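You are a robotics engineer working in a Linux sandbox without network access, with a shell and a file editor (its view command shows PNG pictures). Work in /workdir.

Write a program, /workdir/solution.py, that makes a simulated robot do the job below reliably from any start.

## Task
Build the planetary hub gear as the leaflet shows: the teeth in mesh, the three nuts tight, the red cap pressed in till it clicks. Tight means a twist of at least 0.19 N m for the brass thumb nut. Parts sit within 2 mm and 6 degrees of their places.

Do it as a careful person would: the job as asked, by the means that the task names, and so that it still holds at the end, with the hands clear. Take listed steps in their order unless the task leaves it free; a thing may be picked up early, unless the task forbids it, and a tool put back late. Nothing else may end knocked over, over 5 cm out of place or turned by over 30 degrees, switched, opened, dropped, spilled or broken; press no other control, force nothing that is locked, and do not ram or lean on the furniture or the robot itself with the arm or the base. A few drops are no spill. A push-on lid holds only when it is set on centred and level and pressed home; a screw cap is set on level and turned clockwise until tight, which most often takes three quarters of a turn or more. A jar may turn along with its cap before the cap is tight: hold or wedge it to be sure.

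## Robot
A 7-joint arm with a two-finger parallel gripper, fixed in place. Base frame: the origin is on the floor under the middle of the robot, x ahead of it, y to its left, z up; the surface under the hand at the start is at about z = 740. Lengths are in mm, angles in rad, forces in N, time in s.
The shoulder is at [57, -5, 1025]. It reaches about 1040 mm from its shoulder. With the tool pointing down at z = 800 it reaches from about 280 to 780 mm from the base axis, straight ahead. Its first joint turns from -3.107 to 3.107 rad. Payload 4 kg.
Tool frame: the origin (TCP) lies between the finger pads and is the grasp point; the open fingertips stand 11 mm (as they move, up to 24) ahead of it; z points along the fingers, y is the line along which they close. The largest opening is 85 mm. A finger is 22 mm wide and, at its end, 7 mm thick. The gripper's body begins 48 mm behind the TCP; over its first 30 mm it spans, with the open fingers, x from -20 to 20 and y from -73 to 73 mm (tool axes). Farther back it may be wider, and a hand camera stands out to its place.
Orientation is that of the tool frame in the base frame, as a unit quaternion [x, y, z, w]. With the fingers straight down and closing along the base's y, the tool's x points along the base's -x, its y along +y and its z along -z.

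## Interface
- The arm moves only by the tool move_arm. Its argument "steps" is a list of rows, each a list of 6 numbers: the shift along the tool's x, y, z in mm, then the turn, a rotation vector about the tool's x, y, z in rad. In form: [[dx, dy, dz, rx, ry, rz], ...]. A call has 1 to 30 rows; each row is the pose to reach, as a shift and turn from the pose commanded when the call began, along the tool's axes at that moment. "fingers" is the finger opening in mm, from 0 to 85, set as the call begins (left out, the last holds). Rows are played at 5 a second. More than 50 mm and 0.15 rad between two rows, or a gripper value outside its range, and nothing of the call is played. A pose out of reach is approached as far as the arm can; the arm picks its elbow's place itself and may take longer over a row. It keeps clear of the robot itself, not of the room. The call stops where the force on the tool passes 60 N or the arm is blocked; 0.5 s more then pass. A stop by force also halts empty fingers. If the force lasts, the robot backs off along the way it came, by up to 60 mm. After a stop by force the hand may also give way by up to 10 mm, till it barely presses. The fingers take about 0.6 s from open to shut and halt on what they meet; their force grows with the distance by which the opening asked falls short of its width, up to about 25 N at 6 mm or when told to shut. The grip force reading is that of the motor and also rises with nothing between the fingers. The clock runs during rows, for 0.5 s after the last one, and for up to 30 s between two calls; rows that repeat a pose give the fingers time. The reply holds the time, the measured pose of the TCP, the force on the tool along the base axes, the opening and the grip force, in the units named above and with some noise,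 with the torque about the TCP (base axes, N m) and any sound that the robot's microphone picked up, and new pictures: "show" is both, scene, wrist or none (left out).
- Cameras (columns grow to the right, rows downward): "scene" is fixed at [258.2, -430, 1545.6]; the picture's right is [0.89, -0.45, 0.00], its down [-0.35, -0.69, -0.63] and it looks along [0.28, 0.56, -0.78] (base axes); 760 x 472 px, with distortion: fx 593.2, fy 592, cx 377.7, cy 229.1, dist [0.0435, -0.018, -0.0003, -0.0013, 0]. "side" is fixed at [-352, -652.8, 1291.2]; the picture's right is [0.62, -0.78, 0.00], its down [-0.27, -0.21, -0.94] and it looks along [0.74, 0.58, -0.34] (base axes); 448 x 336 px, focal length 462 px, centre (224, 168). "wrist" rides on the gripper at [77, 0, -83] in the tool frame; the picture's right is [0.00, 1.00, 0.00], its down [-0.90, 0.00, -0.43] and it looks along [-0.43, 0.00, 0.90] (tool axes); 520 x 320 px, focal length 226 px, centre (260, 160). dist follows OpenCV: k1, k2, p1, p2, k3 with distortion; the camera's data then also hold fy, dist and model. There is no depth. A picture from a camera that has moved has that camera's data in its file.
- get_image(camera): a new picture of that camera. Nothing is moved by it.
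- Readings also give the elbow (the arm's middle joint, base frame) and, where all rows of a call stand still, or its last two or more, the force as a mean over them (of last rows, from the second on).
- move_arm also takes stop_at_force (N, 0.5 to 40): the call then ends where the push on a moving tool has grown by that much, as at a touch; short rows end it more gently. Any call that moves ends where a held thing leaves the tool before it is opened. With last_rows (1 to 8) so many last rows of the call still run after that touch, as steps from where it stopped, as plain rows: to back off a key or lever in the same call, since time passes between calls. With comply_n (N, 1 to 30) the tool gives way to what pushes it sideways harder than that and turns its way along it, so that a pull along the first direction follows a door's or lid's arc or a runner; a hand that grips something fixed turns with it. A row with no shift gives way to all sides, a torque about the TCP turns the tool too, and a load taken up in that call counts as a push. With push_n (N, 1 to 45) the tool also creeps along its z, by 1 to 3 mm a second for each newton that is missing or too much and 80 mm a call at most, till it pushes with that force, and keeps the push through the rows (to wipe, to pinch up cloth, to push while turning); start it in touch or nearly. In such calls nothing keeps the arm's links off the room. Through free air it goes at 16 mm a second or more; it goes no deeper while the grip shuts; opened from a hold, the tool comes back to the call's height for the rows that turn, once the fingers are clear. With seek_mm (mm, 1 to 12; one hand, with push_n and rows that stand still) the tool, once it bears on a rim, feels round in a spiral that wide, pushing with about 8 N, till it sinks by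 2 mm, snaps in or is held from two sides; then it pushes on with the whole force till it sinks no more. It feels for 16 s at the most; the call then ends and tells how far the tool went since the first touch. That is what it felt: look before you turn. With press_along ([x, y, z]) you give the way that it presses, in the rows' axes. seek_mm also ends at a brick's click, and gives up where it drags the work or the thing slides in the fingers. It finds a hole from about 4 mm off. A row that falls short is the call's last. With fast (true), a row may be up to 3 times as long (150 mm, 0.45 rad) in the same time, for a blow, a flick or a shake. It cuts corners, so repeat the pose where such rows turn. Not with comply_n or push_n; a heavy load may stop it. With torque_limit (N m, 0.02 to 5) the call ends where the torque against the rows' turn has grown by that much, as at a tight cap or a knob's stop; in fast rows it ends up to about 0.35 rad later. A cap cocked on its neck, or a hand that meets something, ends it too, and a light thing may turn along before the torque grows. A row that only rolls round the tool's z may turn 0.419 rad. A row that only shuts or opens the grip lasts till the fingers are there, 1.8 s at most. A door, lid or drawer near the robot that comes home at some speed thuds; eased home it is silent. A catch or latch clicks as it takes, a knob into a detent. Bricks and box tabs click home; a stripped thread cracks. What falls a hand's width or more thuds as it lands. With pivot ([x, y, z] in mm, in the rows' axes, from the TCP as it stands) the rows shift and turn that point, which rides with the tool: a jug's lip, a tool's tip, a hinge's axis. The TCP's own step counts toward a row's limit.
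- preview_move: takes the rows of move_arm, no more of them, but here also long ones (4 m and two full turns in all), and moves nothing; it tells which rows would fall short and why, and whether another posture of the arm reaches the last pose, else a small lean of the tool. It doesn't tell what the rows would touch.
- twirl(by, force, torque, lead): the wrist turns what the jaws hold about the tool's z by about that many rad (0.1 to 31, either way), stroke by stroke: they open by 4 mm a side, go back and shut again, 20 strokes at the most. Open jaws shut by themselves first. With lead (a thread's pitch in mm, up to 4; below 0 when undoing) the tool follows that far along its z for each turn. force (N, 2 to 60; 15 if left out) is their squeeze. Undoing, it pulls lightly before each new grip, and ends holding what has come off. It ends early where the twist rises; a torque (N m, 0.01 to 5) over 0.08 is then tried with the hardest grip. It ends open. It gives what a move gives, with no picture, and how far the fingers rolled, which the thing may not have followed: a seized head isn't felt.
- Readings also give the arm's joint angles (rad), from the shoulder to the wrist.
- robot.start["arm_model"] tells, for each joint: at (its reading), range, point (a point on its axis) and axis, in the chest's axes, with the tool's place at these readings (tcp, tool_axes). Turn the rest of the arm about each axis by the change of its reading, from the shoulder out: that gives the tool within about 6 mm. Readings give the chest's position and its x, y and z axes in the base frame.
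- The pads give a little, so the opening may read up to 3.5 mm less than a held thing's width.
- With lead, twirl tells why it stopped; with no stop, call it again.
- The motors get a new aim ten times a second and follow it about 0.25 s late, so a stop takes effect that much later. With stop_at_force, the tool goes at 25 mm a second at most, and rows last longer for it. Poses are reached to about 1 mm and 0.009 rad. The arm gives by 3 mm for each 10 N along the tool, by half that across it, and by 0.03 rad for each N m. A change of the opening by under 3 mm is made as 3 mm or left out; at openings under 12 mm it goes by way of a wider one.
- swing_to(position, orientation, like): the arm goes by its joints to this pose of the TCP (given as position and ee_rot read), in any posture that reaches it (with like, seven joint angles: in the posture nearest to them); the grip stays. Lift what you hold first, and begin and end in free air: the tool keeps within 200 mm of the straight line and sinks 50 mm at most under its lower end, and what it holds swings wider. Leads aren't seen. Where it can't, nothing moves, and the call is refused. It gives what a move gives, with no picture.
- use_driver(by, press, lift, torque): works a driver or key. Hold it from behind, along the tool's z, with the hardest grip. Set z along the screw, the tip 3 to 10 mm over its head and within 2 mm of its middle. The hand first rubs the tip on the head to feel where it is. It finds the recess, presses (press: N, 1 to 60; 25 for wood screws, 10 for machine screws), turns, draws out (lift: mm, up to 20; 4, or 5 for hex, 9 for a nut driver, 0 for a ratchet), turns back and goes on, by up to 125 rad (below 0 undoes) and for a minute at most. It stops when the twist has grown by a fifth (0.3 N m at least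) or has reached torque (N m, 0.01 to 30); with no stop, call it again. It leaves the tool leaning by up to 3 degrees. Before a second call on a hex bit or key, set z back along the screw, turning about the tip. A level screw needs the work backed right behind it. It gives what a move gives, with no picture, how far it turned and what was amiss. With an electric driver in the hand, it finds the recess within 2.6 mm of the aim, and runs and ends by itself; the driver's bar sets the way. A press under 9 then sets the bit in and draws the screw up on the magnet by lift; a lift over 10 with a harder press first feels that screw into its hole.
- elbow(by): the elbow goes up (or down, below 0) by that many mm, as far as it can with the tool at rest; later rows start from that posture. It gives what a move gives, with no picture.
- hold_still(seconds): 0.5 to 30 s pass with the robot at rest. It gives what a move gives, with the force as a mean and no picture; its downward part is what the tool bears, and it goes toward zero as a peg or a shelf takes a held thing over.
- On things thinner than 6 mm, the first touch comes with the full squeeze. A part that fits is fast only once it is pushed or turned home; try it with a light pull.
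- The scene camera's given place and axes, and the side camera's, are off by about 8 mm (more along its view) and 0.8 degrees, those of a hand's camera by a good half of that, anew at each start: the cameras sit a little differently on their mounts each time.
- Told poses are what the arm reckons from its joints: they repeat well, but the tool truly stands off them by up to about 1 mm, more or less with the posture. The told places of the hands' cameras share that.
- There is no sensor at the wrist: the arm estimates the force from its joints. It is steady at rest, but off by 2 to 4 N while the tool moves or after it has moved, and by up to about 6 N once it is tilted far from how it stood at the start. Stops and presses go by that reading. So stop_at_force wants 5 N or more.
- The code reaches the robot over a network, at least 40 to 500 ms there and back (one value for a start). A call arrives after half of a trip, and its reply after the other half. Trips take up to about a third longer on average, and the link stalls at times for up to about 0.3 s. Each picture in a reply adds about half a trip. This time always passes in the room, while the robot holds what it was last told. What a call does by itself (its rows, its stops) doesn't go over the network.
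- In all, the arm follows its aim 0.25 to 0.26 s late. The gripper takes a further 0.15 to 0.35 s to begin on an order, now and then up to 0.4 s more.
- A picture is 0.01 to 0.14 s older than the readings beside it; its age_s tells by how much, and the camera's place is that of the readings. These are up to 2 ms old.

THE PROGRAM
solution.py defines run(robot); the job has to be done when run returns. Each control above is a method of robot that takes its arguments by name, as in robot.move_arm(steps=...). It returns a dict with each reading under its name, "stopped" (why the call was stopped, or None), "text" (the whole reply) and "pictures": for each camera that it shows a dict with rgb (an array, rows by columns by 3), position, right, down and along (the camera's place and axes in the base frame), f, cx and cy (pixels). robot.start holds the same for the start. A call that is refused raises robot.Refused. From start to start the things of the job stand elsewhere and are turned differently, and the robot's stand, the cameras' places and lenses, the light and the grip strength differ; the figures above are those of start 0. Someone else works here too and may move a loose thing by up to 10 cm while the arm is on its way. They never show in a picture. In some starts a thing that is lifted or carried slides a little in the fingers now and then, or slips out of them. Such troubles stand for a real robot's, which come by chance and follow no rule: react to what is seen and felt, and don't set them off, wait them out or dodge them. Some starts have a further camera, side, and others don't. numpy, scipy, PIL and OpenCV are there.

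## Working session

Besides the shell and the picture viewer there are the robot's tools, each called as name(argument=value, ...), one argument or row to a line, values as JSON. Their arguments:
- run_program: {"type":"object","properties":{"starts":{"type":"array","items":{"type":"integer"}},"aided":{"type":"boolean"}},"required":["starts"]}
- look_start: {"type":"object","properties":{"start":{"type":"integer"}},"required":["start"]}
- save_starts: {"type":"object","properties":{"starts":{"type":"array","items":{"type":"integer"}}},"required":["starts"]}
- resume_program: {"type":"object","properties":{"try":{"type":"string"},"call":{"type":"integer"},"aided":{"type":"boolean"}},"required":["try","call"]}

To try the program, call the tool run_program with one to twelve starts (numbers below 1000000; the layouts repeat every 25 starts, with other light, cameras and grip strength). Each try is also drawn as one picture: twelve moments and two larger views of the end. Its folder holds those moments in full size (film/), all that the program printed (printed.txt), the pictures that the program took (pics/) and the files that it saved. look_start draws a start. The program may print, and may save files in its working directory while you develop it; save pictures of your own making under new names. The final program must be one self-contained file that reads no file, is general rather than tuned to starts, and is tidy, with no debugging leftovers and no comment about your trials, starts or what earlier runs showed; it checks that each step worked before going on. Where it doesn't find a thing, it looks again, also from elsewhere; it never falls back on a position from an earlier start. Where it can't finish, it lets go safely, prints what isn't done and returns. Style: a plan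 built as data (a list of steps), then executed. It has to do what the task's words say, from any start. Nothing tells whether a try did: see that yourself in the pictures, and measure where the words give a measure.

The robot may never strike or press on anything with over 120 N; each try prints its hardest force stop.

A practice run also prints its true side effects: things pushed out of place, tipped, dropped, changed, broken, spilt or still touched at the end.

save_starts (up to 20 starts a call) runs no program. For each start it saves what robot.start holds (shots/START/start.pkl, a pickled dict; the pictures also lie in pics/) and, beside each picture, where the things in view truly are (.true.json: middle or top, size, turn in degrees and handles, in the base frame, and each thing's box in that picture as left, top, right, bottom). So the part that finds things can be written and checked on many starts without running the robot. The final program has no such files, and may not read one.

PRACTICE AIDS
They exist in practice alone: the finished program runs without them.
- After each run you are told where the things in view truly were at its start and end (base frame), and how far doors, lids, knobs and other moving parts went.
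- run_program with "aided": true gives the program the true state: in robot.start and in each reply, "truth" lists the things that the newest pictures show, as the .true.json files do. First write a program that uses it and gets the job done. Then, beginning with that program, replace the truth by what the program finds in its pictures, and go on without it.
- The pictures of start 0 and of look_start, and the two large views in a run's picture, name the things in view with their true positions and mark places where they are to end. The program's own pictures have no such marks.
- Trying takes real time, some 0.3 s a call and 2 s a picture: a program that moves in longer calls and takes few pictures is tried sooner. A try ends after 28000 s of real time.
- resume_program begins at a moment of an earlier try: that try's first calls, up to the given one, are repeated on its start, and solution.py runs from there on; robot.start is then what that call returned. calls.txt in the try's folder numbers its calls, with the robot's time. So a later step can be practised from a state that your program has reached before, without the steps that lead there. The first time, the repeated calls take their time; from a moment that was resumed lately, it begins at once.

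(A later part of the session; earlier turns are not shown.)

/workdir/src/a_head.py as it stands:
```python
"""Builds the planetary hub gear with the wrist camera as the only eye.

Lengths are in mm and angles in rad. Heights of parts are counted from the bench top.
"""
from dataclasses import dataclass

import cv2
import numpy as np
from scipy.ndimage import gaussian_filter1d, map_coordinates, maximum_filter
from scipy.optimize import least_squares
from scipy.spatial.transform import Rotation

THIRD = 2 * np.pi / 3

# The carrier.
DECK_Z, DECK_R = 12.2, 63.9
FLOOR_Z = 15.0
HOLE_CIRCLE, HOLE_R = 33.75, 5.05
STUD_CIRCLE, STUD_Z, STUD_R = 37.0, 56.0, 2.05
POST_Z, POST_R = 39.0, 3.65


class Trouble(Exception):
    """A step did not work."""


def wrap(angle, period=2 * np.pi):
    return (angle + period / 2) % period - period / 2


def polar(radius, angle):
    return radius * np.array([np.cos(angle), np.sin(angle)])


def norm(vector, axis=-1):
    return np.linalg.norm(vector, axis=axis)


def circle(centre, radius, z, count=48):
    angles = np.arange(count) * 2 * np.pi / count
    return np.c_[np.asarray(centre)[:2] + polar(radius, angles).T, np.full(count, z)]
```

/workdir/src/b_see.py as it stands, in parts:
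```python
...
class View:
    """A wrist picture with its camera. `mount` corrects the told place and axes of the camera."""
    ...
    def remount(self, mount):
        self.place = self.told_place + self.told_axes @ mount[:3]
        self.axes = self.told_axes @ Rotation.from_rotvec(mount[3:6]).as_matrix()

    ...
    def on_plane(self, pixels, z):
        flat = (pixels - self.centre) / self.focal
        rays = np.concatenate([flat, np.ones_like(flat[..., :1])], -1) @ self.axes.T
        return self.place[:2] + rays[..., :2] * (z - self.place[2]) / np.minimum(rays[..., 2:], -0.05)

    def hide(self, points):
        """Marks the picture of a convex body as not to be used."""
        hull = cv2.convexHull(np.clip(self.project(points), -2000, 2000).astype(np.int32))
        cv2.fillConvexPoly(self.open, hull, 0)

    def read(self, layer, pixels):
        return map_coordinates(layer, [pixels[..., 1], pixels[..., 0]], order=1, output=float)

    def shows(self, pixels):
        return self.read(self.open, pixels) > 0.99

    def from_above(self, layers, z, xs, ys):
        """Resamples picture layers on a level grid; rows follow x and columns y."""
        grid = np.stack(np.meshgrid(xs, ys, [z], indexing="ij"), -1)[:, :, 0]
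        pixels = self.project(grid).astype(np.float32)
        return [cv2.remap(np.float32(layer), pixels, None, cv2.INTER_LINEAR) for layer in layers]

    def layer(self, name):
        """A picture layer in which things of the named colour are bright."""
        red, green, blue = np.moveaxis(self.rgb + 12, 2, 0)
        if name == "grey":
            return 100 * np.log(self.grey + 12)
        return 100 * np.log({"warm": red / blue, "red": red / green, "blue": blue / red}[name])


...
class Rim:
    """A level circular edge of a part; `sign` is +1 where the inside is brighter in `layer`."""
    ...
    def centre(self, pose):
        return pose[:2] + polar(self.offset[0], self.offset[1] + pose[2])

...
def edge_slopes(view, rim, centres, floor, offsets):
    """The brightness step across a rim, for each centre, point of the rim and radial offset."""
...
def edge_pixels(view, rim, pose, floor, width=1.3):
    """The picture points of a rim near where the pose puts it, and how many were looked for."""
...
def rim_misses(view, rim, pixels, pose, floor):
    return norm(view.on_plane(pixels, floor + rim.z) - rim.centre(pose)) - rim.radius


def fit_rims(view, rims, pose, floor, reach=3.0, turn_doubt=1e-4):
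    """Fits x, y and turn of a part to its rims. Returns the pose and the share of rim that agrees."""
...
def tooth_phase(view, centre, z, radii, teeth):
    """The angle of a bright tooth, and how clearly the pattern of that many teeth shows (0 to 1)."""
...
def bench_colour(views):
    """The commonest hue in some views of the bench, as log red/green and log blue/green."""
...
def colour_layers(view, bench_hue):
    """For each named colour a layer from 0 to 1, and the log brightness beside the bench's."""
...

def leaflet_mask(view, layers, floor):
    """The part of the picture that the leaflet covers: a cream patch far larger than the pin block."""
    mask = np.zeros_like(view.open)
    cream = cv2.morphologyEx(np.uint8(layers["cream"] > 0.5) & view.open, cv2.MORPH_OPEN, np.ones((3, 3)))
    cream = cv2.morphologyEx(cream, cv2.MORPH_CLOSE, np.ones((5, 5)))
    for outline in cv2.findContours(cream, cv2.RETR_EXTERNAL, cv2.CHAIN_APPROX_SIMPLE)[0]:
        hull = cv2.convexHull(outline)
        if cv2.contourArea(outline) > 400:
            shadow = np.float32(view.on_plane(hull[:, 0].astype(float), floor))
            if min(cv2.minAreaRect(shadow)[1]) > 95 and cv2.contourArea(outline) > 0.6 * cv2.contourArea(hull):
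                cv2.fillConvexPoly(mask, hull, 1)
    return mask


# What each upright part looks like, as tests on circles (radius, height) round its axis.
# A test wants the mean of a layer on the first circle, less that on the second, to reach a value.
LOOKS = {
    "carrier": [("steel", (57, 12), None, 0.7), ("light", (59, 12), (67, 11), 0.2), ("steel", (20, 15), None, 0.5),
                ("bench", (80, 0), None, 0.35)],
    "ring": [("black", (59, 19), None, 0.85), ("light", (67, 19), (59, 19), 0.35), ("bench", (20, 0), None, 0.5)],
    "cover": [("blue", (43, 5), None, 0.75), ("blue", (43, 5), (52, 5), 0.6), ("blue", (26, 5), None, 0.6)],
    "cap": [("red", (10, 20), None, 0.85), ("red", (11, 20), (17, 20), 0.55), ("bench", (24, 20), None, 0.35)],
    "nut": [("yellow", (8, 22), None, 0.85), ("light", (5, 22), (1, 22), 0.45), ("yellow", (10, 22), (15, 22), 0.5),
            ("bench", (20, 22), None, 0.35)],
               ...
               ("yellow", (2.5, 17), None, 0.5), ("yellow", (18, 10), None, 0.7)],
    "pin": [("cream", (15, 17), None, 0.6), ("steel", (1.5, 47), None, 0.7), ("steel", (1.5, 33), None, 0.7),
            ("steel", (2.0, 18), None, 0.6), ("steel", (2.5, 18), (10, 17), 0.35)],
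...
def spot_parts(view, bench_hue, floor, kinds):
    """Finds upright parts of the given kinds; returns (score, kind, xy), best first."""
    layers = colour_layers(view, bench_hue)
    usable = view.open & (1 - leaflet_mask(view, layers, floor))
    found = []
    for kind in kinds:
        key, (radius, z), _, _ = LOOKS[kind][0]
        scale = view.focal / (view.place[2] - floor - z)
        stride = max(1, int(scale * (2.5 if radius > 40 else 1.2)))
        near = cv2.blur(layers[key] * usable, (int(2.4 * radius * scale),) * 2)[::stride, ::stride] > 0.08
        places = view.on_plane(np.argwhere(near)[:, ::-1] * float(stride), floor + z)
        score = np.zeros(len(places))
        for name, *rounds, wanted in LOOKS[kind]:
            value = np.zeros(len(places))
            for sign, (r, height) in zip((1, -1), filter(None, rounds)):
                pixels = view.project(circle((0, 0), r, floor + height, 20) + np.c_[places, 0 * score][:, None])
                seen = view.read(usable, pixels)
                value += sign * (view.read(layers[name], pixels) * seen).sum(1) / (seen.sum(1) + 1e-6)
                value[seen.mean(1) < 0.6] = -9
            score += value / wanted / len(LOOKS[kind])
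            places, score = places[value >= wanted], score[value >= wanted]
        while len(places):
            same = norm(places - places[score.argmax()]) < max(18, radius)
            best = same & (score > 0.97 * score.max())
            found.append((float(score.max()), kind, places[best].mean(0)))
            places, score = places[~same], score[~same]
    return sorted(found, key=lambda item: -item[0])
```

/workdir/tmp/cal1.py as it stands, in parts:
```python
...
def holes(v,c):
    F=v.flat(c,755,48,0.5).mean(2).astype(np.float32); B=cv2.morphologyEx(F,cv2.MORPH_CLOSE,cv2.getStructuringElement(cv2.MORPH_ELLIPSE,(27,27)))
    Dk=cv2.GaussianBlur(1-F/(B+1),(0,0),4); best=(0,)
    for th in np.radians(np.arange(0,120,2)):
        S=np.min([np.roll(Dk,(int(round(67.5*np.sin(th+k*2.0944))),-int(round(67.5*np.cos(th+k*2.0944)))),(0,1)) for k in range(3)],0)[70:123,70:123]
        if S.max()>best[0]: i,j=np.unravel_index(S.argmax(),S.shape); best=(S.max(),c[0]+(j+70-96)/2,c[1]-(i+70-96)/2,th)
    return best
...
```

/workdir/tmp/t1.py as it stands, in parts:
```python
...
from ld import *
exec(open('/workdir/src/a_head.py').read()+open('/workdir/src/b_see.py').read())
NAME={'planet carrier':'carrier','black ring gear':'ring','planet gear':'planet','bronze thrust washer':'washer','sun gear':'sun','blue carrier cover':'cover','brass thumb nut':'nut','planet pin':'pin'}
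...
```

View /workdir/tmp/a.png

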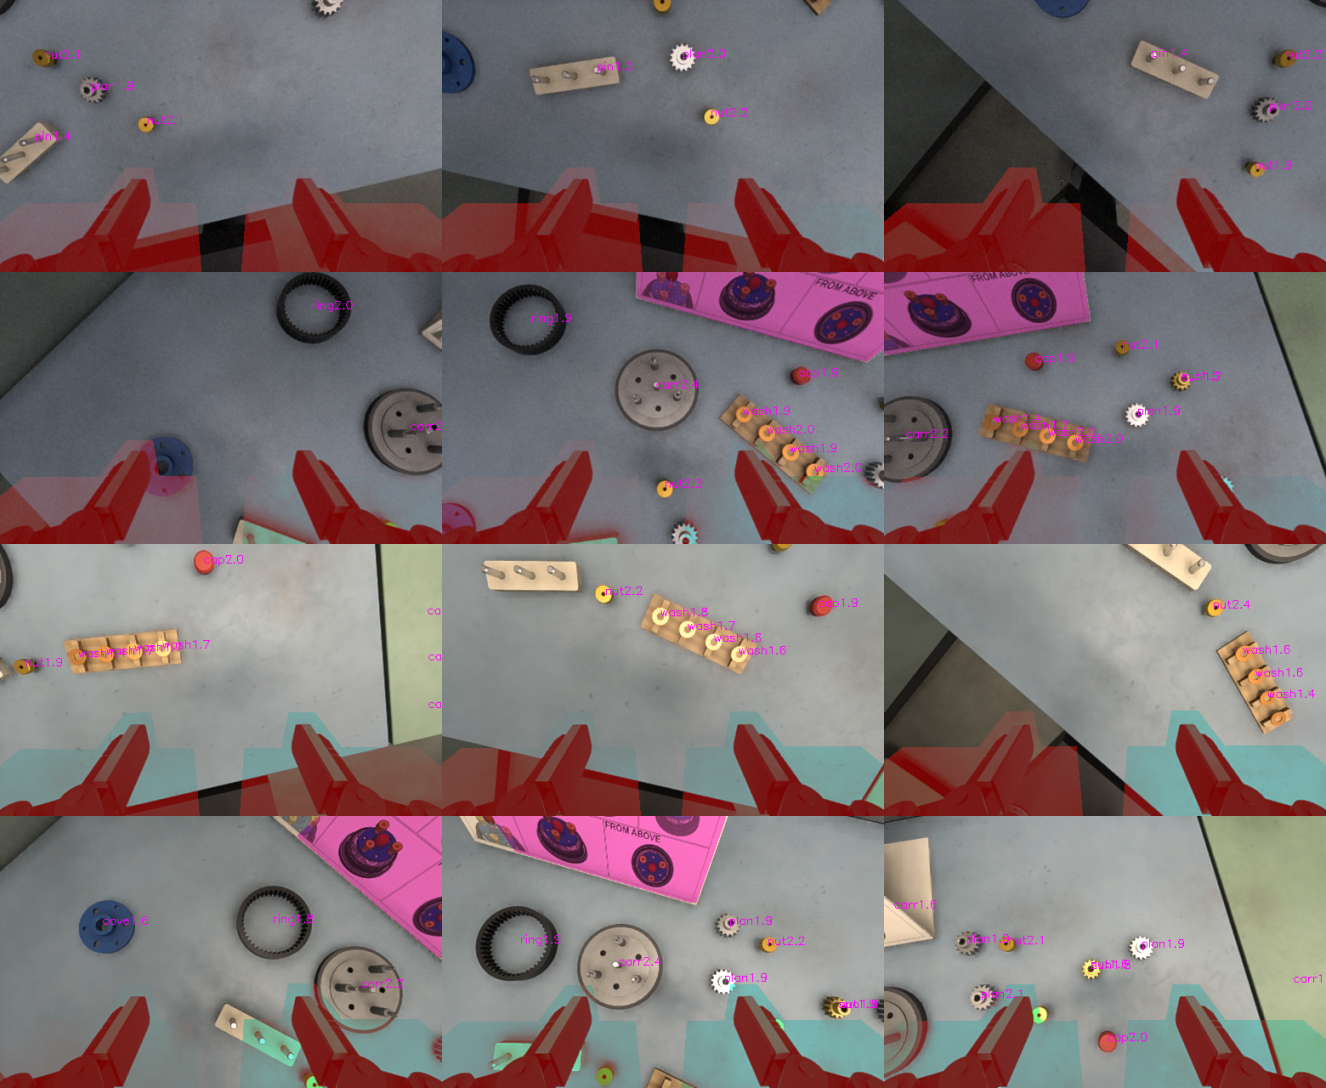

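```bash
cd /workdir; python3 - <<'E'
s=open('src/b_see.py').read()
i=s.index('    "pin": [("cream"'); j=s.index('}\n',i)
s=s[:i]+s[j:]
s=s.replace('''"cap": [("red", (10, 20), None, 0.85), ("red", (11, 20), (17, 20), 0.55), ("bench", (24, 20), None, 0.35)]''','''"cap": [("red", (10, 14), None, 0.85), ("red", (12.5, 14), (17.5, 14), 0.5), ("bench", (24, 14), None, 0.35)]''')
s=s.replace('("light", (5, 22), (1, 22), 0.45)','("light", (4.6, 22), (1, 22), 0.45)')
s=s.replace('''("bench", (80, 0), None, 0.35)],''','''("bench", (80, 0), None, 0.5)],''')
i=s.index('def leaflet_mask'); j=s.index('# What each upright')
s=s[:i]+'''def cream_patches(view, layers):
    """The convex outlines of the cream patches in a picture: the leaflet and the pin block."""
    cream = cv2.morphologyEx(np.uint8(layers["cream"] > 0.5) & view.open, cv2.MORPH_OPEN, np.ones((3, 3)))
    cream = cv2.morphologyEx(cream, cv2.MORPH_CLOSE, np.ones((5, 5)))
    for outline in cv2.findContours(cream, cv2.RETR_EXTERNAL, cv2.CHAIN_APPROX_SIMPLE)[0]:
        hull = cv2.convexHull(outline)
        if cv2.contourArea(outline) > max(400, 0.6 * cv2.contourArea(hull)):
            yield hull[:, 0]


def leaflet_mask(view, layers, floor):
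    """The part of the picture that the leaflet covers: a cream patch far wider than the pin block."""
    mask = np.zeros_like(view.open)
    for hull in cream_patches(view, layers):
        if min(cv2.minAreaRect(np.float32(view.on_plane(hull * 1.0, floor)))[1]) > 95:
            cv2.fillConvexPoly(mask, hull, 1)
    return mask


def spot_pin_block(view, layers, floor):
    """The three sockets of the pin block as (score, xy), if all of the block shows."""
    for hull in cream_patches(view, layers):
        corners = cv2.boxPoints(cv2.minAreaRect(np.float32(view.on_plane(hull * 1.0, floor + 14))))
        short, long = sorted((corners[1] - corners[0], corners[2] - corners[1]), key=norm)
        misfit = abs(norm(long) - BLOCK_LENGTH) + abs(norm(short) - BLOCK_WIDTH)
        if misfit < 22:
            yield from ((2 - misfit / 22, corners.mean(0) + k * PIN_PITCH * long / norm(long)) for k in (-1, 0, 1))


'''+s[j:]
s=s.replace('''    found = []
    for kind in kinds:
''','''    found = [(score, "pin", xy) for score, xy in spot_pin_block(view, layers, floor) if "pin" in kinds]
    for kind in (k for k in kinds if k in LOOKS):
''')
open('src/b_see.py','w').write(s)
s=open('src/a_head.py').read()
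s=s.replace('''POST_Z, POST_R = 39.0, 3.65
''','''POST_Z, POST_R = 39.0, 3.65
PILLAR_Z = 43.0

BLOCK_LENGTH, BLOCK_WIDTH, PIN_PITCH = 130.0, 40.0, 44.0
''')
open('src/a_head.py','w').write(s)
E
cat > src/c_arm.py <<'E'
# ---------------------------------------------------------------- moving

SHOULDER = np.array([60.0, 0.0, 1025.0])
CAMERA = np.array([77.0, 0.0, -83.0])       # in the tool's axes
WRIST_BACK, WRIST_REACH = 310.0, 722.0


def attitude(yaw, lean=0.0):
    """The tool's axes with the camera towards `yaw` and the fingers leaning that way from straight down."""
    return Rotation.from_euler("ZY", [yaw, -lean]).as_matrix() @ np.diag([1.0, -1.0, -1.0])


def bearing(xy):
    return np.arctan2(xy[1] - SHOULDER[1], xy[0] - SHOULDER[0])


def tip_length(gap):
    return np.interp(gap, [20, 26, 40, 60, 85], [24.1, 23.8, 22.5, 18.8, 10.8])


@dataclass
class Pose:
    place: np.ndarray
    yaw: float
    lean: float = 0.0

    def axes(self):
        return attitude(self.yaw, self.lean)

    def shifted(self, shift):
        return Pose(self.place + shift, self.yaw, self.lean)

    def at_height(self, z):
        return Pose(np.r_[self.place[:2], z], self.yaw, self.lean)

    def way_to(self, end, step=45.0, turn=0.13):
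        count = int(np.ceil(max(norm(end.place - self.place) / step,
                                np.hypot(end.yaw - self.yaw, end.lean - self.lean) / turn, 1)))
        return [Pose(self.place + (end.place - self.place) * s, self.yaw + (end.yaw - self.yaw) * s,
                     self.lean + (end.lean - self.lean) * s) for s in np.arange(1, count + 1) / count]

    def in_reach(self):
        wrist = self.place - WRIST_BACK * self.axes()[:, 2]
        return 270 < norm(wrist - SHOULDER) < WRIST_REACH and abs(self.yaw - bearing(self.place)) < 2.5


def hand_spheres(gap):
    """Spheres (x, y, z, radius) in the tool's axes that cover the hand."""
    tip, half = tip_length(gap), gap / 2
    spheres = [(83, 0, -96, 26), (-48, 0, -130, 25), (0, 0, -110, 45), (0, 0, -180, 47), (0, 0, -250, 47)]
    for side in (-1, 1):
        spheres += [(62, 28 * side, -150, 28), (0, 45 * side, -62, 28), (0, (half + 16) * side, tip - 50, 18)]
        spheres += [(x, (half + thick) * side, tip - back, thick)
                    for x in (-7.5, 0, 7.5) for back, thick in ((3.5, 3.5), (14, 4.5), (28, 6))]
    return np.array(spheres)


class Arm:
    """Moves the tool to poses in the base frame and keeps the latest readings."""

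    def __init__(self, robot):
        self.robot = robot
        self.mount = np.zeros(6)
        self.held_width = None
        self.pose = Pose(np.zeros(3), 0.0)
        self.note(robot.start)

    def note(self, reply, aim=None):
        """Takes in a reply. Rows count from the commanded pose, which is estimated here."""
        self.reply, self.gap = reply, reply["finger_gap"]
        self.place, self.axes = np.array(reply["position"], float), Rotation.from_quat(reply["ee_rot"]).as_matrix()
        self.aim_place, self.aim_axes = self.place, self.axes
        if aim is not None and not reply["stopped"]:
            twist = Rotation.from_matrix(aim.axes() @ self.axes.T).as_rotvec()
            if norm(aim.place - self.place) < 1.5 and norm(twist) < 0.01:
                self.aim_place = (self.place + aim.place) / 2
                self.aim_axes = Rotation.from_rotvec(twist / 2).as_matrix() @ self.axes
                self.pose = aim
                return
        yaw = np.arctan2(self.axes[0, 1], -self.axes[1, 1])
        near = bearing(self.place) + reply["joint angles"][6]
        self.pose = Pose(self.place, near + wrap(yaw - near), np.arcsin(self.axes[2, 0]))

    def send(self, poses, **options):
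        """Plays poses as rows. Returns why the arm stopped early, or None."""
        for first in range(0, len(poses), 22):
            chunk = poses[first:first + 22]
            rows = [[*self.aim_axes.T @ (p.place - self.aim_place),
                     *Rotation.from_matrix(self.aim_axes.T @ p.axes()).as_rotvec()] for p in chunk]
            self.note(self.robot.move_arm(steps=np.round(rows, 4).tolist(), **options), chunk[-1])
            self.check_hold()
            if self.reply["stopped"]:
                return self.reply["stopped"]
        return None

    def check_hold(self):
        if self.held_width and self.gap < self.held_width - 4.5:
            self.held_width = None
            raise Trouble("the part slipped out of the fingers")

    def go(self, end, step=45.0, **options):
        """A straight move through free air."""
        for _ in range(2):
            stopped = self.send(self.pose.way_to(end, step), **options)
            if stopped:
                raise Trouble(f"a move ended early ({stopped})")
            if norm(self.place - end.place) < 2.5 and abs(self.pose.yaw - end.yaw) < 0.03:
                return
        raise Trouble("a pose is out of reach")

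    def settle(self, end):
        """Goes to a pose close by and works off what is left of the error."""
        self.go(end, step=12.0)
        for _ in range(3):
            if norm((self.place - end.place)[:2]) < 0.35 and norm(self.aim_axes - end.axes(), None) < 0.005:
                return
            self.go(end)

    def feel_down(self, z, force=6.0, step=1.0):
        """Sinks towards a height until something bears. Returns whether it did."""
        return bool(self.send(self.pose.way_to(self.pose.at_height(z), step), stop_at_force=force))

    def fingers(self, gap):
        self.held_width = None
        self.send([self.pose] * 2, fingers=float(gap))

    def look(self):
        self.send([self.pose], show="wrist")
        view = View(self.reply["pictures"]["wrist"], self.mount)
        tip, half = tip_length(self.gap), self.gap / 2
        for side in (-1, 1):
            for xs, ys, zs in (((-12, 12), (half - 1, half + 11), (tip + 1.5, tip - 40)),
                               ((-19, 19), (12, half + 35), (tip - 36, -60))):
                view.hide(np.array([(x, side * y, z) for x in xs for y in ys for z in zs]) @ self.axes.T + self.place)
        return view

    def unfold(self, end):
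        """Swings to a pose with the elbow up and the last joint in the middle of its range."""
        heading = bearing(end.place)
        like = [heading, 0.15, 0.0, 1.9, 0.0, 0.9, end.yaw - heading]
        orientation = Rotation.from_matrix(end.axes()).as_quat().tolist()
        self.note(self.robot.swing_to(position=end.place.tolist(), orientation=orientation, like=like))


E
cat > src/d_job.py <<'E'
# ---------------------------------------------------------------- the parts

@dataclass
class Kind:
    """A kind of part. Heights count from its underside, `rest` from the bench to its underside."""
    radius: float
    height: float
    width: float        # between the jaws
    grip_z: float       # of the fingertips
    rims: list
    rest: float = 0.0
    teeth: int = 0
    tooth_radii: tuple = ()
    tooth_z: float = 0.0


def thrice(rim, distance, angle):
    return [Rim(rim.radius, rim.z, rim.layer, rim.sign, (distance, angle + k * THIRD)) for k in range(3)]


DECK = Rim(DECK_R, DECK_Z, "grey", 1)
POST = Rim(POST_R, POST_Z, "grey", 1)
HOLES = thrice(Rim(HOLE_R, FLOOR_Z, "grey", -1), HOLE_CIRCLE, 0.0)
STUDS = thrice(Rim(STUD_R, STUD_Z, "grey", 1), STUD_CIRCLE, THIRD / 2)
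COVER_HOLES = (thrice(Rim(5.5, 5, "blue", -1), HOLE_CIRCLE, 0.0)
               + thrice(Rim(3.6, 5, "blue", -1), STUD_CIRCLE, THIRD / 2))

KINDS = {
    "carrier": Kind(70, 56, 10, 20, [DECK]),
    "ring": Kind(62, 19, 12, 6, [Rim(62, 19, "grey", -1)], teeth=42, tooth_radii=(52.5, 55), tooth_z=19),
    "pin": Kind(5, 44, 10, 29, [Rim(3.5, 44, "grey", 1)], rest=4),
    "washer": Kind(13, 2, 25.5, -2.5, [Rim(12.8, 2, "warm", 1), Rim(5.6, 2, "warm", -1)], rest=15),
    "planet": Kind(21, 24, 20, 15.5, [Rim(5.35, 24, "grey", -1)], teeth=15, tooth_radii=(16.5, 18.5), tooth_z=14),
    "sun": Kind(17, 24, 18, 15.5, [Rim(5.35, 24, "grey", -1)], teeth=12, tooth_radii=(13, 15), tooth_z=14),
    "cover": Kind(47, 18, 34, 7, [Rim(47.2, 5, "blue", 1)]),
    "nut": Kind(12.5, 22, 24, 14, [Rim(3.1, 22, "grey", -1), Rim(12, 22, "warm", 1)]),
    "cap": Kind(14.5, 18, 28, 9, [Rim(14.3, 14, "red", 1)]),
}
RING_GRIP_R = 55.6


@dataclass
class Thing:
    kind: str
    xy: np.ndarray
    score: float
    turn: float = 0.0


@dataclass
class Held:
    kind: str
    offset: np.ndarray      # of the middle of its underside, in the tool's axes
    turn: float             # beside the tool's yaw


def trace(*a):
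    pass


class Job:
    def __init__(self, robot):
        self.robot, self.arm = robot, Arm(robot)
        self.floor = 740.0
        self.things, self.fixed = [], np.zeros((0, 4))
        self.carrier = None
        self.built = []
        self.held = None

    # ------------------------------------------------------------ free space

    def obstacles(self, without=None):
        """Upright cylinders (x, y, radius, top) that stand on the bench."""
        loose = [(*t.xy, KINDS[t.kind].radius, self.floor + KINDS[t.kind].rest + KINDS[t.kind].height)
                 for t in self.things if t is not without]
        if self.carrier is not None:
            loose += [(*self.carrier[:2], 70, self.floor + 32), (*self.carrier[:2], 49, self.floor + self.build_height())]
        return np.vstack([self.fixed, np.reshape(loose, (-1, 4))])

    def build_height(self):
        return 80 if ("nut", 0) in self.built else 61 if ("cover", 0) in self.built else STUD_Z

    def clearance(self, poses, gap, obstacles):
        spheres = hand_spheres(gap)
        points = np.vstack([spheres[:, :3] @ p.axes().T + p.place for p in poses])
        aside = norm(points[:, None, :2] - obstacles[:, :2]) - obstacles[:, 2]
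        apart = np.maximum(aside, points[:, 2:] - obstacles[:, 3])
        return (apart.min(1, initial=99) - np.tile(spheres[:, 3], len(poses))).min()

    def cruise_height(self):
        below = self.held.offset[2] if self.held else 25
        return self.floor + self.build_height() + 14 + max(below, 25)

    def travel(self, end, **options):
        """Goes up, across and down, drawing back towards the robot where the leaflet is in the way."""
        arm = self.arm
        z = max(self.cruise_height(), min(arm.pose.place[2], end.place[2]))
        up, over = arm.pose.at_height(max(z, arm.pose.place[2])), end.at_height(max(z, end.place[2]))
        routes = [[up, over]] + [[up, self.drawn_back(up, r), self.drawn_back(over, r), over] for r in (620, 520)]

        def rating(route):
            way = [p for a, b in zip(route, route[1:]) for p in a.way_to(b, 25)]
            return min(self.clearance(way, arm.gap, self.fixed), 15)

        route = [arm.pose] + max(routes, key=rating) + [end]
        way = [p for a, b in zip(route, route[1:]) for p in a.way_to(b)
               if norm(a.place - b.place) + abs(a.yaw - b.yaw) + abs(a.lean - b.lean) > 1e-3]
        stopped = arm.send(way or [end], **options)
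        if stopped:
            raise Trouble(f"a move ended early ({stopped})")
        if norm(arm.place - end.place) > 2.5:
            arm.go(end)

    @staticmethod
    def drawn_back(pose, radius):
        out = pose.place[:2] - SHOULDER[:2]
        return pose.shifted(np.r_[out * (min(1.0, radius / norm(out)) - 1), 0])

    def free_spot(self, radius, near):
        """An empty place on the bench in easy reach."""
        obstacles = self.obstacles()
        spots = self.bare[(abs(norm(self.bare - SHOULDER[:2]) - 500) < 130)]
        room = (norm(spots[:, None] - np.vstack([obstacles[:, :2], self.not_bare])[None])
                - np.r_[obstacles[:, 2], np.zeros(len(self.not_bare))]).min(1) - radius
        return spots[(np.minimum(room, 45) - 0.02 * norm(spots - near)).argmax()]

    # ------------------------------------------------------------ finding things

    def survey(self, twist=0.0):
        """Looks over the whole bench and notes the loose parts, the leaflet and the bare places."""
        arm, views = self.arm, []
        for heading, radius, lean in SURVEY:
            yaw = heading + twist
            pose = Pose(np.r_[SHOULDER[:2] + polar(radius, yaw), self.floor + 330] - attitude(yaw, lean) @ CAMERA, yaw, lean)
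            if not views:
                arm.go(arm.pose.at_height(max(arm.place[2], self.cruise_height())))
                arm.go(self.drawn_back(arm.pose, 520).at_height(max(arm.place[2], self.floor + 240)), fingers=20)
                arm.unfold(pose)
            arm.go(pose)
            views.append(arm.look())
        self.hue = bench_colour(views)
        self.map_bench(views)
        self.things = []
        for view in views:
            self.note_things(view, list(KINDS), keep_best=True)
        trace("survey", *[f"{t.kind}{t.score:.1f}@{t.xy[0]:.0f},{t.xy[1]:.0f}" for t in self.things])

    def map_bench(self, views):
        xs, ys = np.arange(150.0, 1100, 20), np.arange(-450.0, 900, 20)
        cells = np.stack(np.meshgrid(xs, ys, indexing="ij"), -1)
        bare, leaflet = np.zeros((2, len(xs), len(ys)), bool)
        for view in views:
            layers = colour_layers(view, self.hue)
            paper = leaflet_mask(view, layers, self.floor)
            plain = cv2.erode(layers["bench"] * view.open * (1 - paper), np.ones((3, 3)))
            plain, paper = view.from_above([plain, paper], self.floor, xs, ys)
            bare |= plain > 0.5
            leaflet |= paper > 0.5
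        leaflet &= ~bare
        behind = (np.cumsum(np.maximum.accumulate(leaflet, 0), 0) * 20.0)[leaflet]
        self.fixed = np.c_[cells[leaflet], np.full(len(behind), 20.0), self.floor + np.minimum(3 * behind, 300)]
        self.bare, self.not_bare = cells[bare], cells[~bare]

    def note_things(self, view, kinds, keep_best=False):
        """Adds the loose parts that a view shows to the known ones."""
        for score, kind, xy in spot_parts(view, self.hue, self.floor, kinds):
            if self.carrier is not None and (kind == "carrier" or norm(xy - self.carrier[:2]) < 70):
                continue
            rivals = [t for t in self.things if norm(t.xy - xy) < max(20, KINDS[kind].radius / 2)]
            if not rivals:
                self.things.append(Thing(kind, xy, score))
            elif keep_best and score > rivals[0].score:
                rivals[0].kind, rivals[0].xy, rivals[0].score = kind, xy, score

    def forget(self, thing):
        self.things = [t for t in self.things if t is not thing]

    def eye_pose(self, xy, yaw, lean, tips, back=55.0):
        """A pose that has a point of the bench well in view, with the fingertips at least so high."""
        pose = Pose(np.r_[xy - polar(back * max(0.4, 1 - lean), yaw), self.floor + tips + 24], yaw, lean)
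        obstacles = self.obstacles()
        for _ in range(8):
            if self.clearance([pose], self.arm.gap, obstacles) > 8:
                break
            pose = pose.shifted([0, 0, 8])
        return pose

    # ------------------------------------------------------------ the carrier and the camera

    def hole_pattern(self, view, xy):
        """The carrier's pose from its three dark holes."""
        steps = np.arange(-18.0, 18.1, 1.0)
        tries = np.stack(np.meshgrid(xy[0] + steps, xy[1] + steps, np.arange(0, THIRD, 0.035)), -1).reshape(-1, 3)
        xs, ys = (c + np.arange(-70.0, 70.1) for c in xy)
        plan = view.from_above([view.layer("grey")], self.floor + FLOOR_Z, xs, ys)[0]
        dark = cv2.GaussianBlur(cv2.morphologyEx(plan, cv2.MORPH_BLACKHAT, np.ones((13, 13))), (0, 0), 2)
        depth = np.min([map_coordinates(dark, (tries[:, :2] - xy + 70).T + polar(HOLE_CIRCLE, tries[:, 2] + k * THIRD), order=1)
                        for k in range(3)], 0)
        if depth.max() < 25:
            raise Trouble("the carrier's holes do not show")
        return tries[depth.argmax()]

    def calibrate(self, xy):
        """Finds how the camera truly sits on the hand, and the bench's height, from views of the carrier."""
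        arm, heading, views, poses = self.arm, bearing(xy), [], []
        for turn, lean, tips, back in CALIBRATION:
            pose = self.eye_pose(xy, heading + turn, lean, tips, back)
            if not pose.in_reach():
                pose = self.drawn_back(pose, 680)
            self.travel(pose)
            views.append(arm.look())
            guess = self.hole_pattern(views[-1], xy)
            guess[2] = guess[2] if not poses else poses[0][2] + wrap(guess[2] - poses[0][2], THIRD)
            poses.append(fit_rims(views[-1], HOLES + [DECK], guess, self.floor, 2.0, 0.1)[0])
            xy = poses[0][:2]
        edges = [[edge_pixels(v, rim, pose, self.floor, 5.0 if rim is DECK else 3.0)[0] for rim in HOLES + [DECK]]
                 for v, pose in zip(views, poses)]
        state = np.r_[arm.mount, poses[0], self.floor, 0, 0]

        def solve(floor, floor_doubt):
            def costs(x):
                out = [x[:3] * 0.05, x[3:6] * 60, [(x[9] - floor) / floor_doubt]]
                for view, found in zip(views, edges):
                    view.remount(x)
                    out += [(rim_misses(view, rim, pixels, x[6:9], x[9]) - x[10 + (rim is DECK)]) * (0.5 if rim is DECK else 1)
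                            for rim, pixels in zip(HOLES + [DECK], found)]
                return np.concatenate(out)
            fit = least_squares(costs, state, loss="soft_l1", f_scale=0.15, x_scale=[1, 1, 1, .01, .01, .01, 1, 1, .02, 1, 1, 1])
            costs(fit.x)
            return fit.x, np.median(abs(fit.fun))

        state, _ = solve(self.floor, 3.0)
        edges = [[edge_pixels(v, rim, state[6:9], state[9])[0] for rim in HOLES + [DECK]] for v in views]
        state, misfit = solve(self.floor, 3.0)
        trace("calib", state.round(3), misfit)
        if misfit > 0.25:
            raise Trouble("the views of the carrier do not agree")
        top = state[9] + POST_Z + tip_length(0)
        self.travel(Pose(np.r_[state[6:8], top + 30], heading), fingers=0)
        arm.go(arm.pose.at_height(top + 5))
        if not arm.feel_down(top - 5):
            raise Trouble("the carrier's post was not felt")
        state, misfit = solve(arm.place[2] - tip_length(0) - POST_Z, 0.002)
        trace("calib", state.round(3), misfit)
        arm.mount, self.carrier, self.floor = state[:6], state[6:9], state[9]

    def seat(self, kind, index):
        """Where the axis of a part belongs."""
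        if kind in ("pin", "washer", "planet") and index < 3:
            return HOLES[index].centre(self.carrier)
        return STUDS[index].centre(self.carrier) if kind == "nut" else self.carrier[:2].copy()

    def carrier_rims(self):
        rims = [DECK] + [STUDS[k] for k in range(3) if ("nut", k) not in self.built]
        rims += [HOLES[k] for k in range(3) if ("pin", k) not in self.built]
        return rims + ([] if ("sun", 0) in self.built else [POST])

    def look_at_carrier(self, xy, yaw, back=55.0):
        """Takes a picture of the build and brings the carrier's pose up to date."""
        below = max(self.held.offset[2], 24) if self.held else 24
        self.travel(Pose(np.r_[xy - polar(back, yaw), self.floor + self.build_height() + 8 + below], yaw))
        view = self.arm.look()
        grip = self.check_grip(view) if self.held else None
        pose, share = fit_rims(view, self.carrier_rims(), self.carrier, self.floor, 3.0, 0.01)
        trace("carrier", (pose - self.carrier).round(3), round(share, 2))
        if share < 0.5:
            raise Trouble("the carrier is not where it was")
        self.carrier = pose
        return view

    # ------------------------------------------------------------ taking hold

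    def grip_pose(self, thing, yaw, lean, side):
        kind = KINDS[thing.kind]
        axes = attitude(yaw, lean)
        point = thing.xy + (side * RING_GRIP_R * axes[:2, 1] if thing.kind == "ring" else 0)
        corner = np.r_[point - polar(11 * max(0.0, 1 - lean / 0.8), yaw), self.floor + kind.rest + kind.grip_z]
        return Pose(corner + 11 * axes[:, 0] - tip_length(kind.width) * axes[:, 2], yaw, lean)

    def choose_grip(self, thing, yaws=None):
        """The yaw, lean and side (for the ring's wall) of the grip that is easiest and keeps clear."""
        heading, obstacles, options = bearing(thing.xy), self.obstacles(thing), []
        for lean in np.arange(0, 1.06, 0.15):
            for yaw in heading + np.arange(-9, 10) * 0.26 if yaws is None else yaws:
                for side in (1, -1) if thing.kind == "ring" else (1,):
                    pose = self.grip_pose(thing, yaw, lean, side)
                    if (lean == 0 or abs(yaw - heading) < 0.6) and pose.in_reach() and pose.shifted([0, 0, 15]).in_reach():
                        room = self.clearance([pose, pose.shifted([0, 0, 25])], KINDS[thing.kind].width + 10, obstacles)
                        options.append((3 * min(room, 3) + min(room, 12) - abs(yaw - heading) - 25 * (lean > 0) - 5 * lean, yaw, lean, side))
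        if not options:
            raise Trouble(f"the {thing.kind} is out of reach")
        return max(options)[1:]

    def measure(self, view, thing):
        """Brings a loose part's place and turn up to date from a close view; says whether it is there."""
        kind = KINDS[thing.kind]
        base = self.floor + kind.rest
        pose, share = fit_rims(view, kind.rims, thing.xy, base, 12.0 if kind.radius > 40 else 7.0)
        clear = 1.0
        if kind.teeth:
            pose[2], clear = tooth_phase(view, pose, base + kind.tooth_z, kind.tooth_radii, kind.teeth)
        if thing.kind == "cover":
            turns = np.arange(0, THIRD, 0.02)
            contrast = [sum((np.diff(edge_slopes(view, rim, rim.centre(np.r_[pose[:2], turn])[None], base, np.array([-1.5, 1.5]))[1])).mean()
                            for rim in COVER_HOLES) for turn in turns]
            pose, share = fit_rims(view, kind.rims + COVER_HOLES, np.r_[pose[:2], turns[np.argmax(contrast)]], base, 1.0, 0.1)
        trace("measure", thing.kind, pose.round(2), (pose[:2] - thing.xy).round(1), round(share, 2), round(clear, 2))
        if share < 0.6 or clear < 0.4:
            return False
        thing.xy, thing.turn = pose[:2], pose[2]
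        return True

    def washer_yaws(self, thing):
        """The jaws close along the rack, where the rib leaves the washer's edge free."""
        along = self.rack_angle + np.pi / 2
        heading = bearing(thing.xy)
        return [heading + wrap(along - heading, np.pi)]

    def pick(self, name):
        arm, kind = self.arm, KINDS[name]
        known = sorted((t for t in self.things if t.kind == name), key=lambda t: -t.score)
        if not known:
            raise Trouble(f"no {name} was found")
        thing = known[0]
        if name == "washer" and len(known) > 1:
            line = known[-1].xy - known[0].xy
            self.rack_angle = np.arctan2(line[1], line[0])
        yaws = self.washer_yaws(thing) if name == "washer" else None
        yaw, lean, side = self.choose_grip(thing, yaws)
        large = kind.radius > 40
        self.travel(self.eye_pose(thing.xy, yaw, lean, kind.rest + kind.height + (50 if large else 20), 40 if large else 55),
                    fingers=kind.width + 10)
        view = arm.look()
        if not self.measure(view, thing):
            self.forget(thing)
            raise Trouble(f"the {name} is not where it was")
        pose = self.grip_pose(thing, yaw, lean, side)
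        above = pose.shifted([0, 0, kind.height - kind.grip_z + 4])
        arm.go(above.at_height(arm.pose.place[2]))
        arm.settle(above)
        if arm.feel_down(pose.place[2], 8.0, 3.0) and arm.place[2] > pose.place[2] + 2.5:
            raise Trouble(f"the fingers met something on the way to the {name}")
        offset = arm.axes.T @ (np.r_[thing.xy, self.floor + kind.rest] - arm.place)
        arm.fingers(0)
        trace("grip", name, offset.round(2), arm.gap, arm.reply["gripper_force"], arm.reply["contact_force"], round(yaw - bearing(thing.xy), 2), lean)
        if abs(arm.gap - kind.width) > 4:
            arm.fingers(kind.width + 10)
            raise Trouble(f"the fingers missed the {name}")
        arm.held_width = kind.width
        if name != "ring":
            offset[1] = 0
        self.held = Held(name, offset, thing.turn - yaw)
        self.forget(thing)
        arm.go(pose.shifted([0, 0, 16]), step=4.0)
        if lean > 0:
            spot = self.free_spot(kind.radius, thing.xy)
            self.set_down(spot, lean)
            self.things.append(Thing(name, spot, 9.0))
            self.pick(name)

    def hold_pose(self, xy, z, yaw, lean=0.0):
        """The tool's pose that puts the middle of the held part's underside at a point."""
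        return Pose(np.r_[xy, z] - attitude(yaw, lean) @ self.held.offset, yaw, lean)

    def set_down(self, xy, lean):
        arm = self.arm
        pose = self.hold_pose(xy, self.floor, bearing(xy), lean)
        arm.go(self.drawn_back(arm.pose, norm(arm.place[:2] - SHOULDER[:2]) - 15).shifted([0, 0, 30]))
        self.travel(pose.shifted([0, 0, 12]))
        arm.feel_down(pose.place[2] - 3)
        self.let_go()

    def let_go(self, margin=6.0):
        arm, kind = self.arm, KINDS[self.held.kind]
        self.held = None
        arm.fingers(kind.width + margin)
        arm.go(arm.pose.shifted([0, 0, kind.height - kind.grip_z + 6]), step=6.0)

    def check_grip(self, view):
        """Measures how the part sits in the fingers, and hides it in the view."""
        arm, held, kind = self.arm, self.held, KINDS[self.held.kind]
        foot = arm.place + arm.axes @ held.offset
        rims = kind.rims + (COVER_HOLES if held.kind == "cover" else [])
        guess = np.r_[foot[:2], held.turn + arm.pose.yaw]
        pose, share = fit_rims(view, rims, guess, foot[2], 4.0, 0.1)
        clear = 1
        if kind.teeth:
            pose[2], clear = tooth_phase(view, pose, foot[2] + kind.tooth_z, kind.tooth_radii, kind.teeth)
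            pose[2] = guess[2] + wrap(pose[2] - guess[2], 2 * np.pi / kind.teeth)
        shift = arm.axes.T @ np.r_[pose[:2] - foot[:2], 0]
        trace("inhand", held.kind, shift.round(2), round(np.degrees(pose[2] - guess[2]), 1), round(share, 2), round(clear, 2))
        if held.kind in ("ring", "cover"):
            held.offset = held.offset + shift
            held.turn = pose[2] - arm.pose.yaw
        view.hide(np.vstack([circle(pose, kind.radius + 2, foot[2] + z) for z in (0, kind.height)]))

    # ------------------------------------------------------------ the steps

    def nearest_yaw(self, xy, angle, period):
        heading = bearing(xy)
        return heading + wrap(angle - heading, period)

    def lower_in(self, xy, yaw, enter, seat, force=6.0, over=2.0):
        """Takes the held part down from above `enter` to `seat`; returns how far above its seat it stopped."""
        arm = self.arm
        above = self.hold_pose(xy, self.floor + enter + 3, yaw)
        arm.go(above.at_height(arm.pose.place[2]))
        arm.settle(above)
        touched = arm.feel_down(above.place[2] - 3 - enter + seat - over, force)
        short = self.short_of(seat)
        trace("lowered", self.held.kind, touched, round(short, 2), (arm.place - above.place)[:2].round(2), arm.reply["contact_force"])
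        return short

    def short_of(self, seat):
        return self.arm.place[2] - self.held.offset[2] - self.floor - seat

    def find_carrier(self, _):
        self.survey()
        found = max((t for t in self.things if t.kind == "carrier"), key=lambda t: t.score, default=None)
        if found is None:
            raise Trouble("the carrier was not found")
        self.calibrate(found.xy)
        self.things = [t for t in self.things if t.kind != "carrier"]

    def fit_ring(self, _):
        self.pick("ring")
        side = np.sign(self.held.offset[1])
        yaw = self.nearest_yaw(self.carrier, self.carrier[2] - side * np.pi / 2, THIRD)
        self.look_at_carrier(self.carrier[:2], yaw, 75)
        self.lower_in(self.carrier[:2], yaw, FLOOR_Z + 2, DECK_Z)
        self.let_go()

    def fit_pin(self, index):
        self.pick("pin")
        yaw = self.nearest_yaw(self.carrier, self.carrier[2] + index * THIRD, np.pi)
        view = self.look_at_carrier(self.seat("pin", index), yaw)
        self.lower_in(self.seat("pin", index), yaw, FLOOR_Z, 3.0)
        self.let_go()

    def axle_top(self, view, index):
        rim, base = (KINDS["pin"].rims[0], self.floor + 3.5) if index < 3 else (POST, self.floor)
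        pose, share = fit_rims(view, [rim], self.seat("pin", index), base, 2.0)
        trace("axle", index, (pose[:2] - self.seat("pin", index)).round(2), round(share, 2))
        return pose[:2] if share > 0.6 else self.seat("pin", index)

    def axle_yaw(self, index):
        if index < 3:
            return self.nearest_yaw(self.carrier, self.carrier[2] + index * THIRD, np.pi)
        return self.nearest_yaw(self.carrier, self.carrier[2], THIRD / 2)

    def fit_washer(self, index):
        self.pick("washer")
        yaw = self.axle_yaw(index)
        view = self.look_at_carrier(self.seat("washer", index), yaw)
        self.lower_in(self.axle_top(view, index), yaw, 48 if index < 3 else POST_Z, 35 if index < 3 else 29, over=0)
        self.let_go(4)

    def fit_planet(self, index):
        self.pick("planet")
        yaw = self.axle_yaw(index)
        view = self.look_at_carrier(self.seat("planet", index), yaw, 45)
        xy = self.axle_top(view, index)
        ring = KINDS["ring"]
        phase, clear = tooth_phase(view, self.carrier, self.floor + DECK_Z + 19, ring.tooth_radii, 42)
        out = self.carrier[2] + index * THIRD
        tooth = out + wrap(phase - out, 2 * np.pi / 42) * 42 / 15 + np.pi / 15
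        trace("ringphase", np.degrees(phase).round(2), round(clear, 2))
        yaw += wrap(tooth - self.held.turn - yaw, 2 * np.pi / 15)
        self.lower_in(xy, yaw, 48, 17)
        self.let_go()

    def fit_sun(self, _):
        self.pick("sun")
        yaw = self.axle_yaw(3)
        view = self.look_at_carrier(self.carrier[:2], yaw, 45)
        xy = self.axle_top(view, 3)
        waves = []
        for k in range(3):
            phase, clear = tooth_phase(view, self.seat("planet", k), self.floor + 31, KINDS["planet"].tooth_radii, 15)
            out = self.carrier[2] + k * THIRD
            tooth = out - wrap(phase - out - np.pi, 2 * np.pi / 15) * 15 / 12 + np.pi / 12
            trace("planetphase", np.degrees(wrap(tooth, np.pi / 6)).round(1), round(clear, 2))
            waves.append(clear ** 2 * np.exp(12j * tooth))
        yaw += wrap(np.angle(sum(waves)) / 12 - self.held.turn - yaw, 2 * np.pi / 12)
        self.lower_in(xy, yaw, 42, 17)
        self.let_go()

    def fit_cover(self, _):
        self.pick("cover")
        yaw = self.nearest_yaw(self.carrier, self.carrier[2] - self.held.turn, THIRD)
        self.look_at_carrier(self.carrier[:2], yaw, 85)
        yaw += wrap(self.carrier[2] - self.held.turn - yaw, THIRD)
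        self.lower_in(self.carrier[:2], yaw, STUD_Z, PILLAR_Z)
        self.let_go()

    def fit_nut(self, index):
        arm = self.arm
        self.pick("nut")
        yaw = bearing(self.carrier)
        view = self.look_at_carrier(self.seat("nut", index), yaw)
        pose, share = fit_rims(view, [Rim(STUD_R, STUD_Z, "grey", 1)], self.seat("nut", index), self.floor, 2.0)
        trace("stud", (pose[:2] - self.seat("nut", index)).round(2), round(share, 2))
        self.lower_in(pose[:2], yaw, STUD_Z, 48)
        for _ in range(3):
            reply = self.robot.twirl(by=31, force=20, torque=0.3, lead=1.0)
            arm.held_width = None
            arm.note(reply)
            trace("twirl", self.short_of(48), reply["text"])
            if reply["stopped"]:
                break
        self.let_go(8)

    def fit_cap(self, _):
        arm = self.arm
        self.pick("cap")
        yaw = self.axle_yaw(3)
        self.look_at_carrier(self.carrier[:2], yaw)
        self.lower_in(self.carrier[:2], yaw, 63, 53)
        self.let_go(4)
        arm.go(arm.pose.at_height(self.floor + 82 + 24))
        arm.fingers(0)
        for force in (8, 20, 30, 38):
            arm.feel_down(self.floor + 64 + 24, force)
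            trace("press", arm.place[2] - self.floor - 24.1, arm.reply["text"])
        arm.go(arm.pose.shifted([0, 0, 20]))


# Survey views: heading from the shoulder, the camera's distance from it, and the tool's lean.
SURVEY = [(0.7, 420, 0.2), (-0.1, 420, 0.2), (-0.28, 560, 0.44), (0.28, 560, 0.44), (0.8, 560, 0.44),
          (0.7, 650, 0.73), (0.25, 650, 0.73), (-0.2, 650, 0.73)]
# Views of the carrier: turn from its heading, lean, height of the fingertips, and distance back from it.
CALIBRATION = [(0, 0, 66, 40), (0, 0.5, 66, 0), (1.6, 0, 66, 30), (1.6, 0, 140, 10), (-1.6, 0, 140, 10), (-1.6, 0, 66, 30)]

PLAN = ([("carrier", 0, Job.find_carrier), ("ring", 0, Job.fit_ring)]
        + [("pin", k, Job.fit_pin) for k in range(3)]
        + [("washer", k, Job.fit_washer) for k in range(4)]
        + [("planet", k, Job.fit_planet) for k in range(3)]
        + [("sun", 0, Job.fit_sun), ("cover", 0, Job.fit_cover)]
        + [("nut", k, Job.fit_nut) for k in range(3)]
        + [("cap", 0, Job.fit_cap)])


def run(robot):
    job = Job(robot)
    for name, index, step in PLAN:
        for attempt in range(3):
            try:
                trace("STEP", name, index)
                step(job, index)
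                job.built.append((name, index))
                break
            except Trouble as trouble:
                trace("TROUBLE", trouble)
                if job.held:
                    return
                job.survey()
        else:
            return
E
cat > src/z_dev.py <<'E'


# ---- development harness
import pickle as _pk, traceback as _tb
_LOG, _LINES, _run, _N = [], [], run, [0]
np.set_printoptions(suppress=True, linewidth=200)
def trace(*a):
    line = f"[{_N[0]}] " + " ".join(str(x) for x in a).replace("\n", " | ")
    _LINES.append(line); _LOG.append(("trace", line, None))
class _Spy:
    def __init__(s, r): s._r = r
    def __getattr__(s, k):
        v = getattr(s._r, k)
        if k in ("start", "Refused") or not callable(v): return v
        def f(**kw):
            rep = v(**kw); _N[0] += 1
            _LOG.append((k, {a: (b if a != "steps" else (len(b), b[-1])) for a, b in kw.items()}, rep))
            if any(w in rep["text"] for w in ("sound", "hear", "click", "thud", "crack")): trace("SOUND", [l for l in rep["text"].split("\n") if any(w in l for w in ("sound", "hear", "click", "thud", "crack"))])
            return rep
        return f
def run(robot):
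    try:
        _run(_Spy(robot))
    except Exception:
        trace("CRASH", _tb.format_exc()[-900:])
    finally:
        _pk.dump(_LOG, open("log.pkl", "wb")); open("trace.txt", "w").write("\n".join(_LINES) + "\n")
        print([l for l in _LINES if "STEP" in l][-1:], *[l[:150] for l in _LINES if "TROUBLE" in l or "CRASH" in l][-4:], sep="\n")
E
cat > mk.sh <<'E'
#!/bin/bash
cd /workdir; cat src/a_head.py src/b_see.py src/c_arm.py src/d_job.py > solution.py
[ "$1" = final ] || cat src/z_dev.py $1 >> solution.py
python3 -c "import ast;ast.parse(open('/workdir/solution.py').read())"; wc -l solution.py; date
E
chmod +x mk.sh; ./mk.sh
```

```text
1036 solution.py
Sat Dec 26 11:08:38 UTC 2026
```

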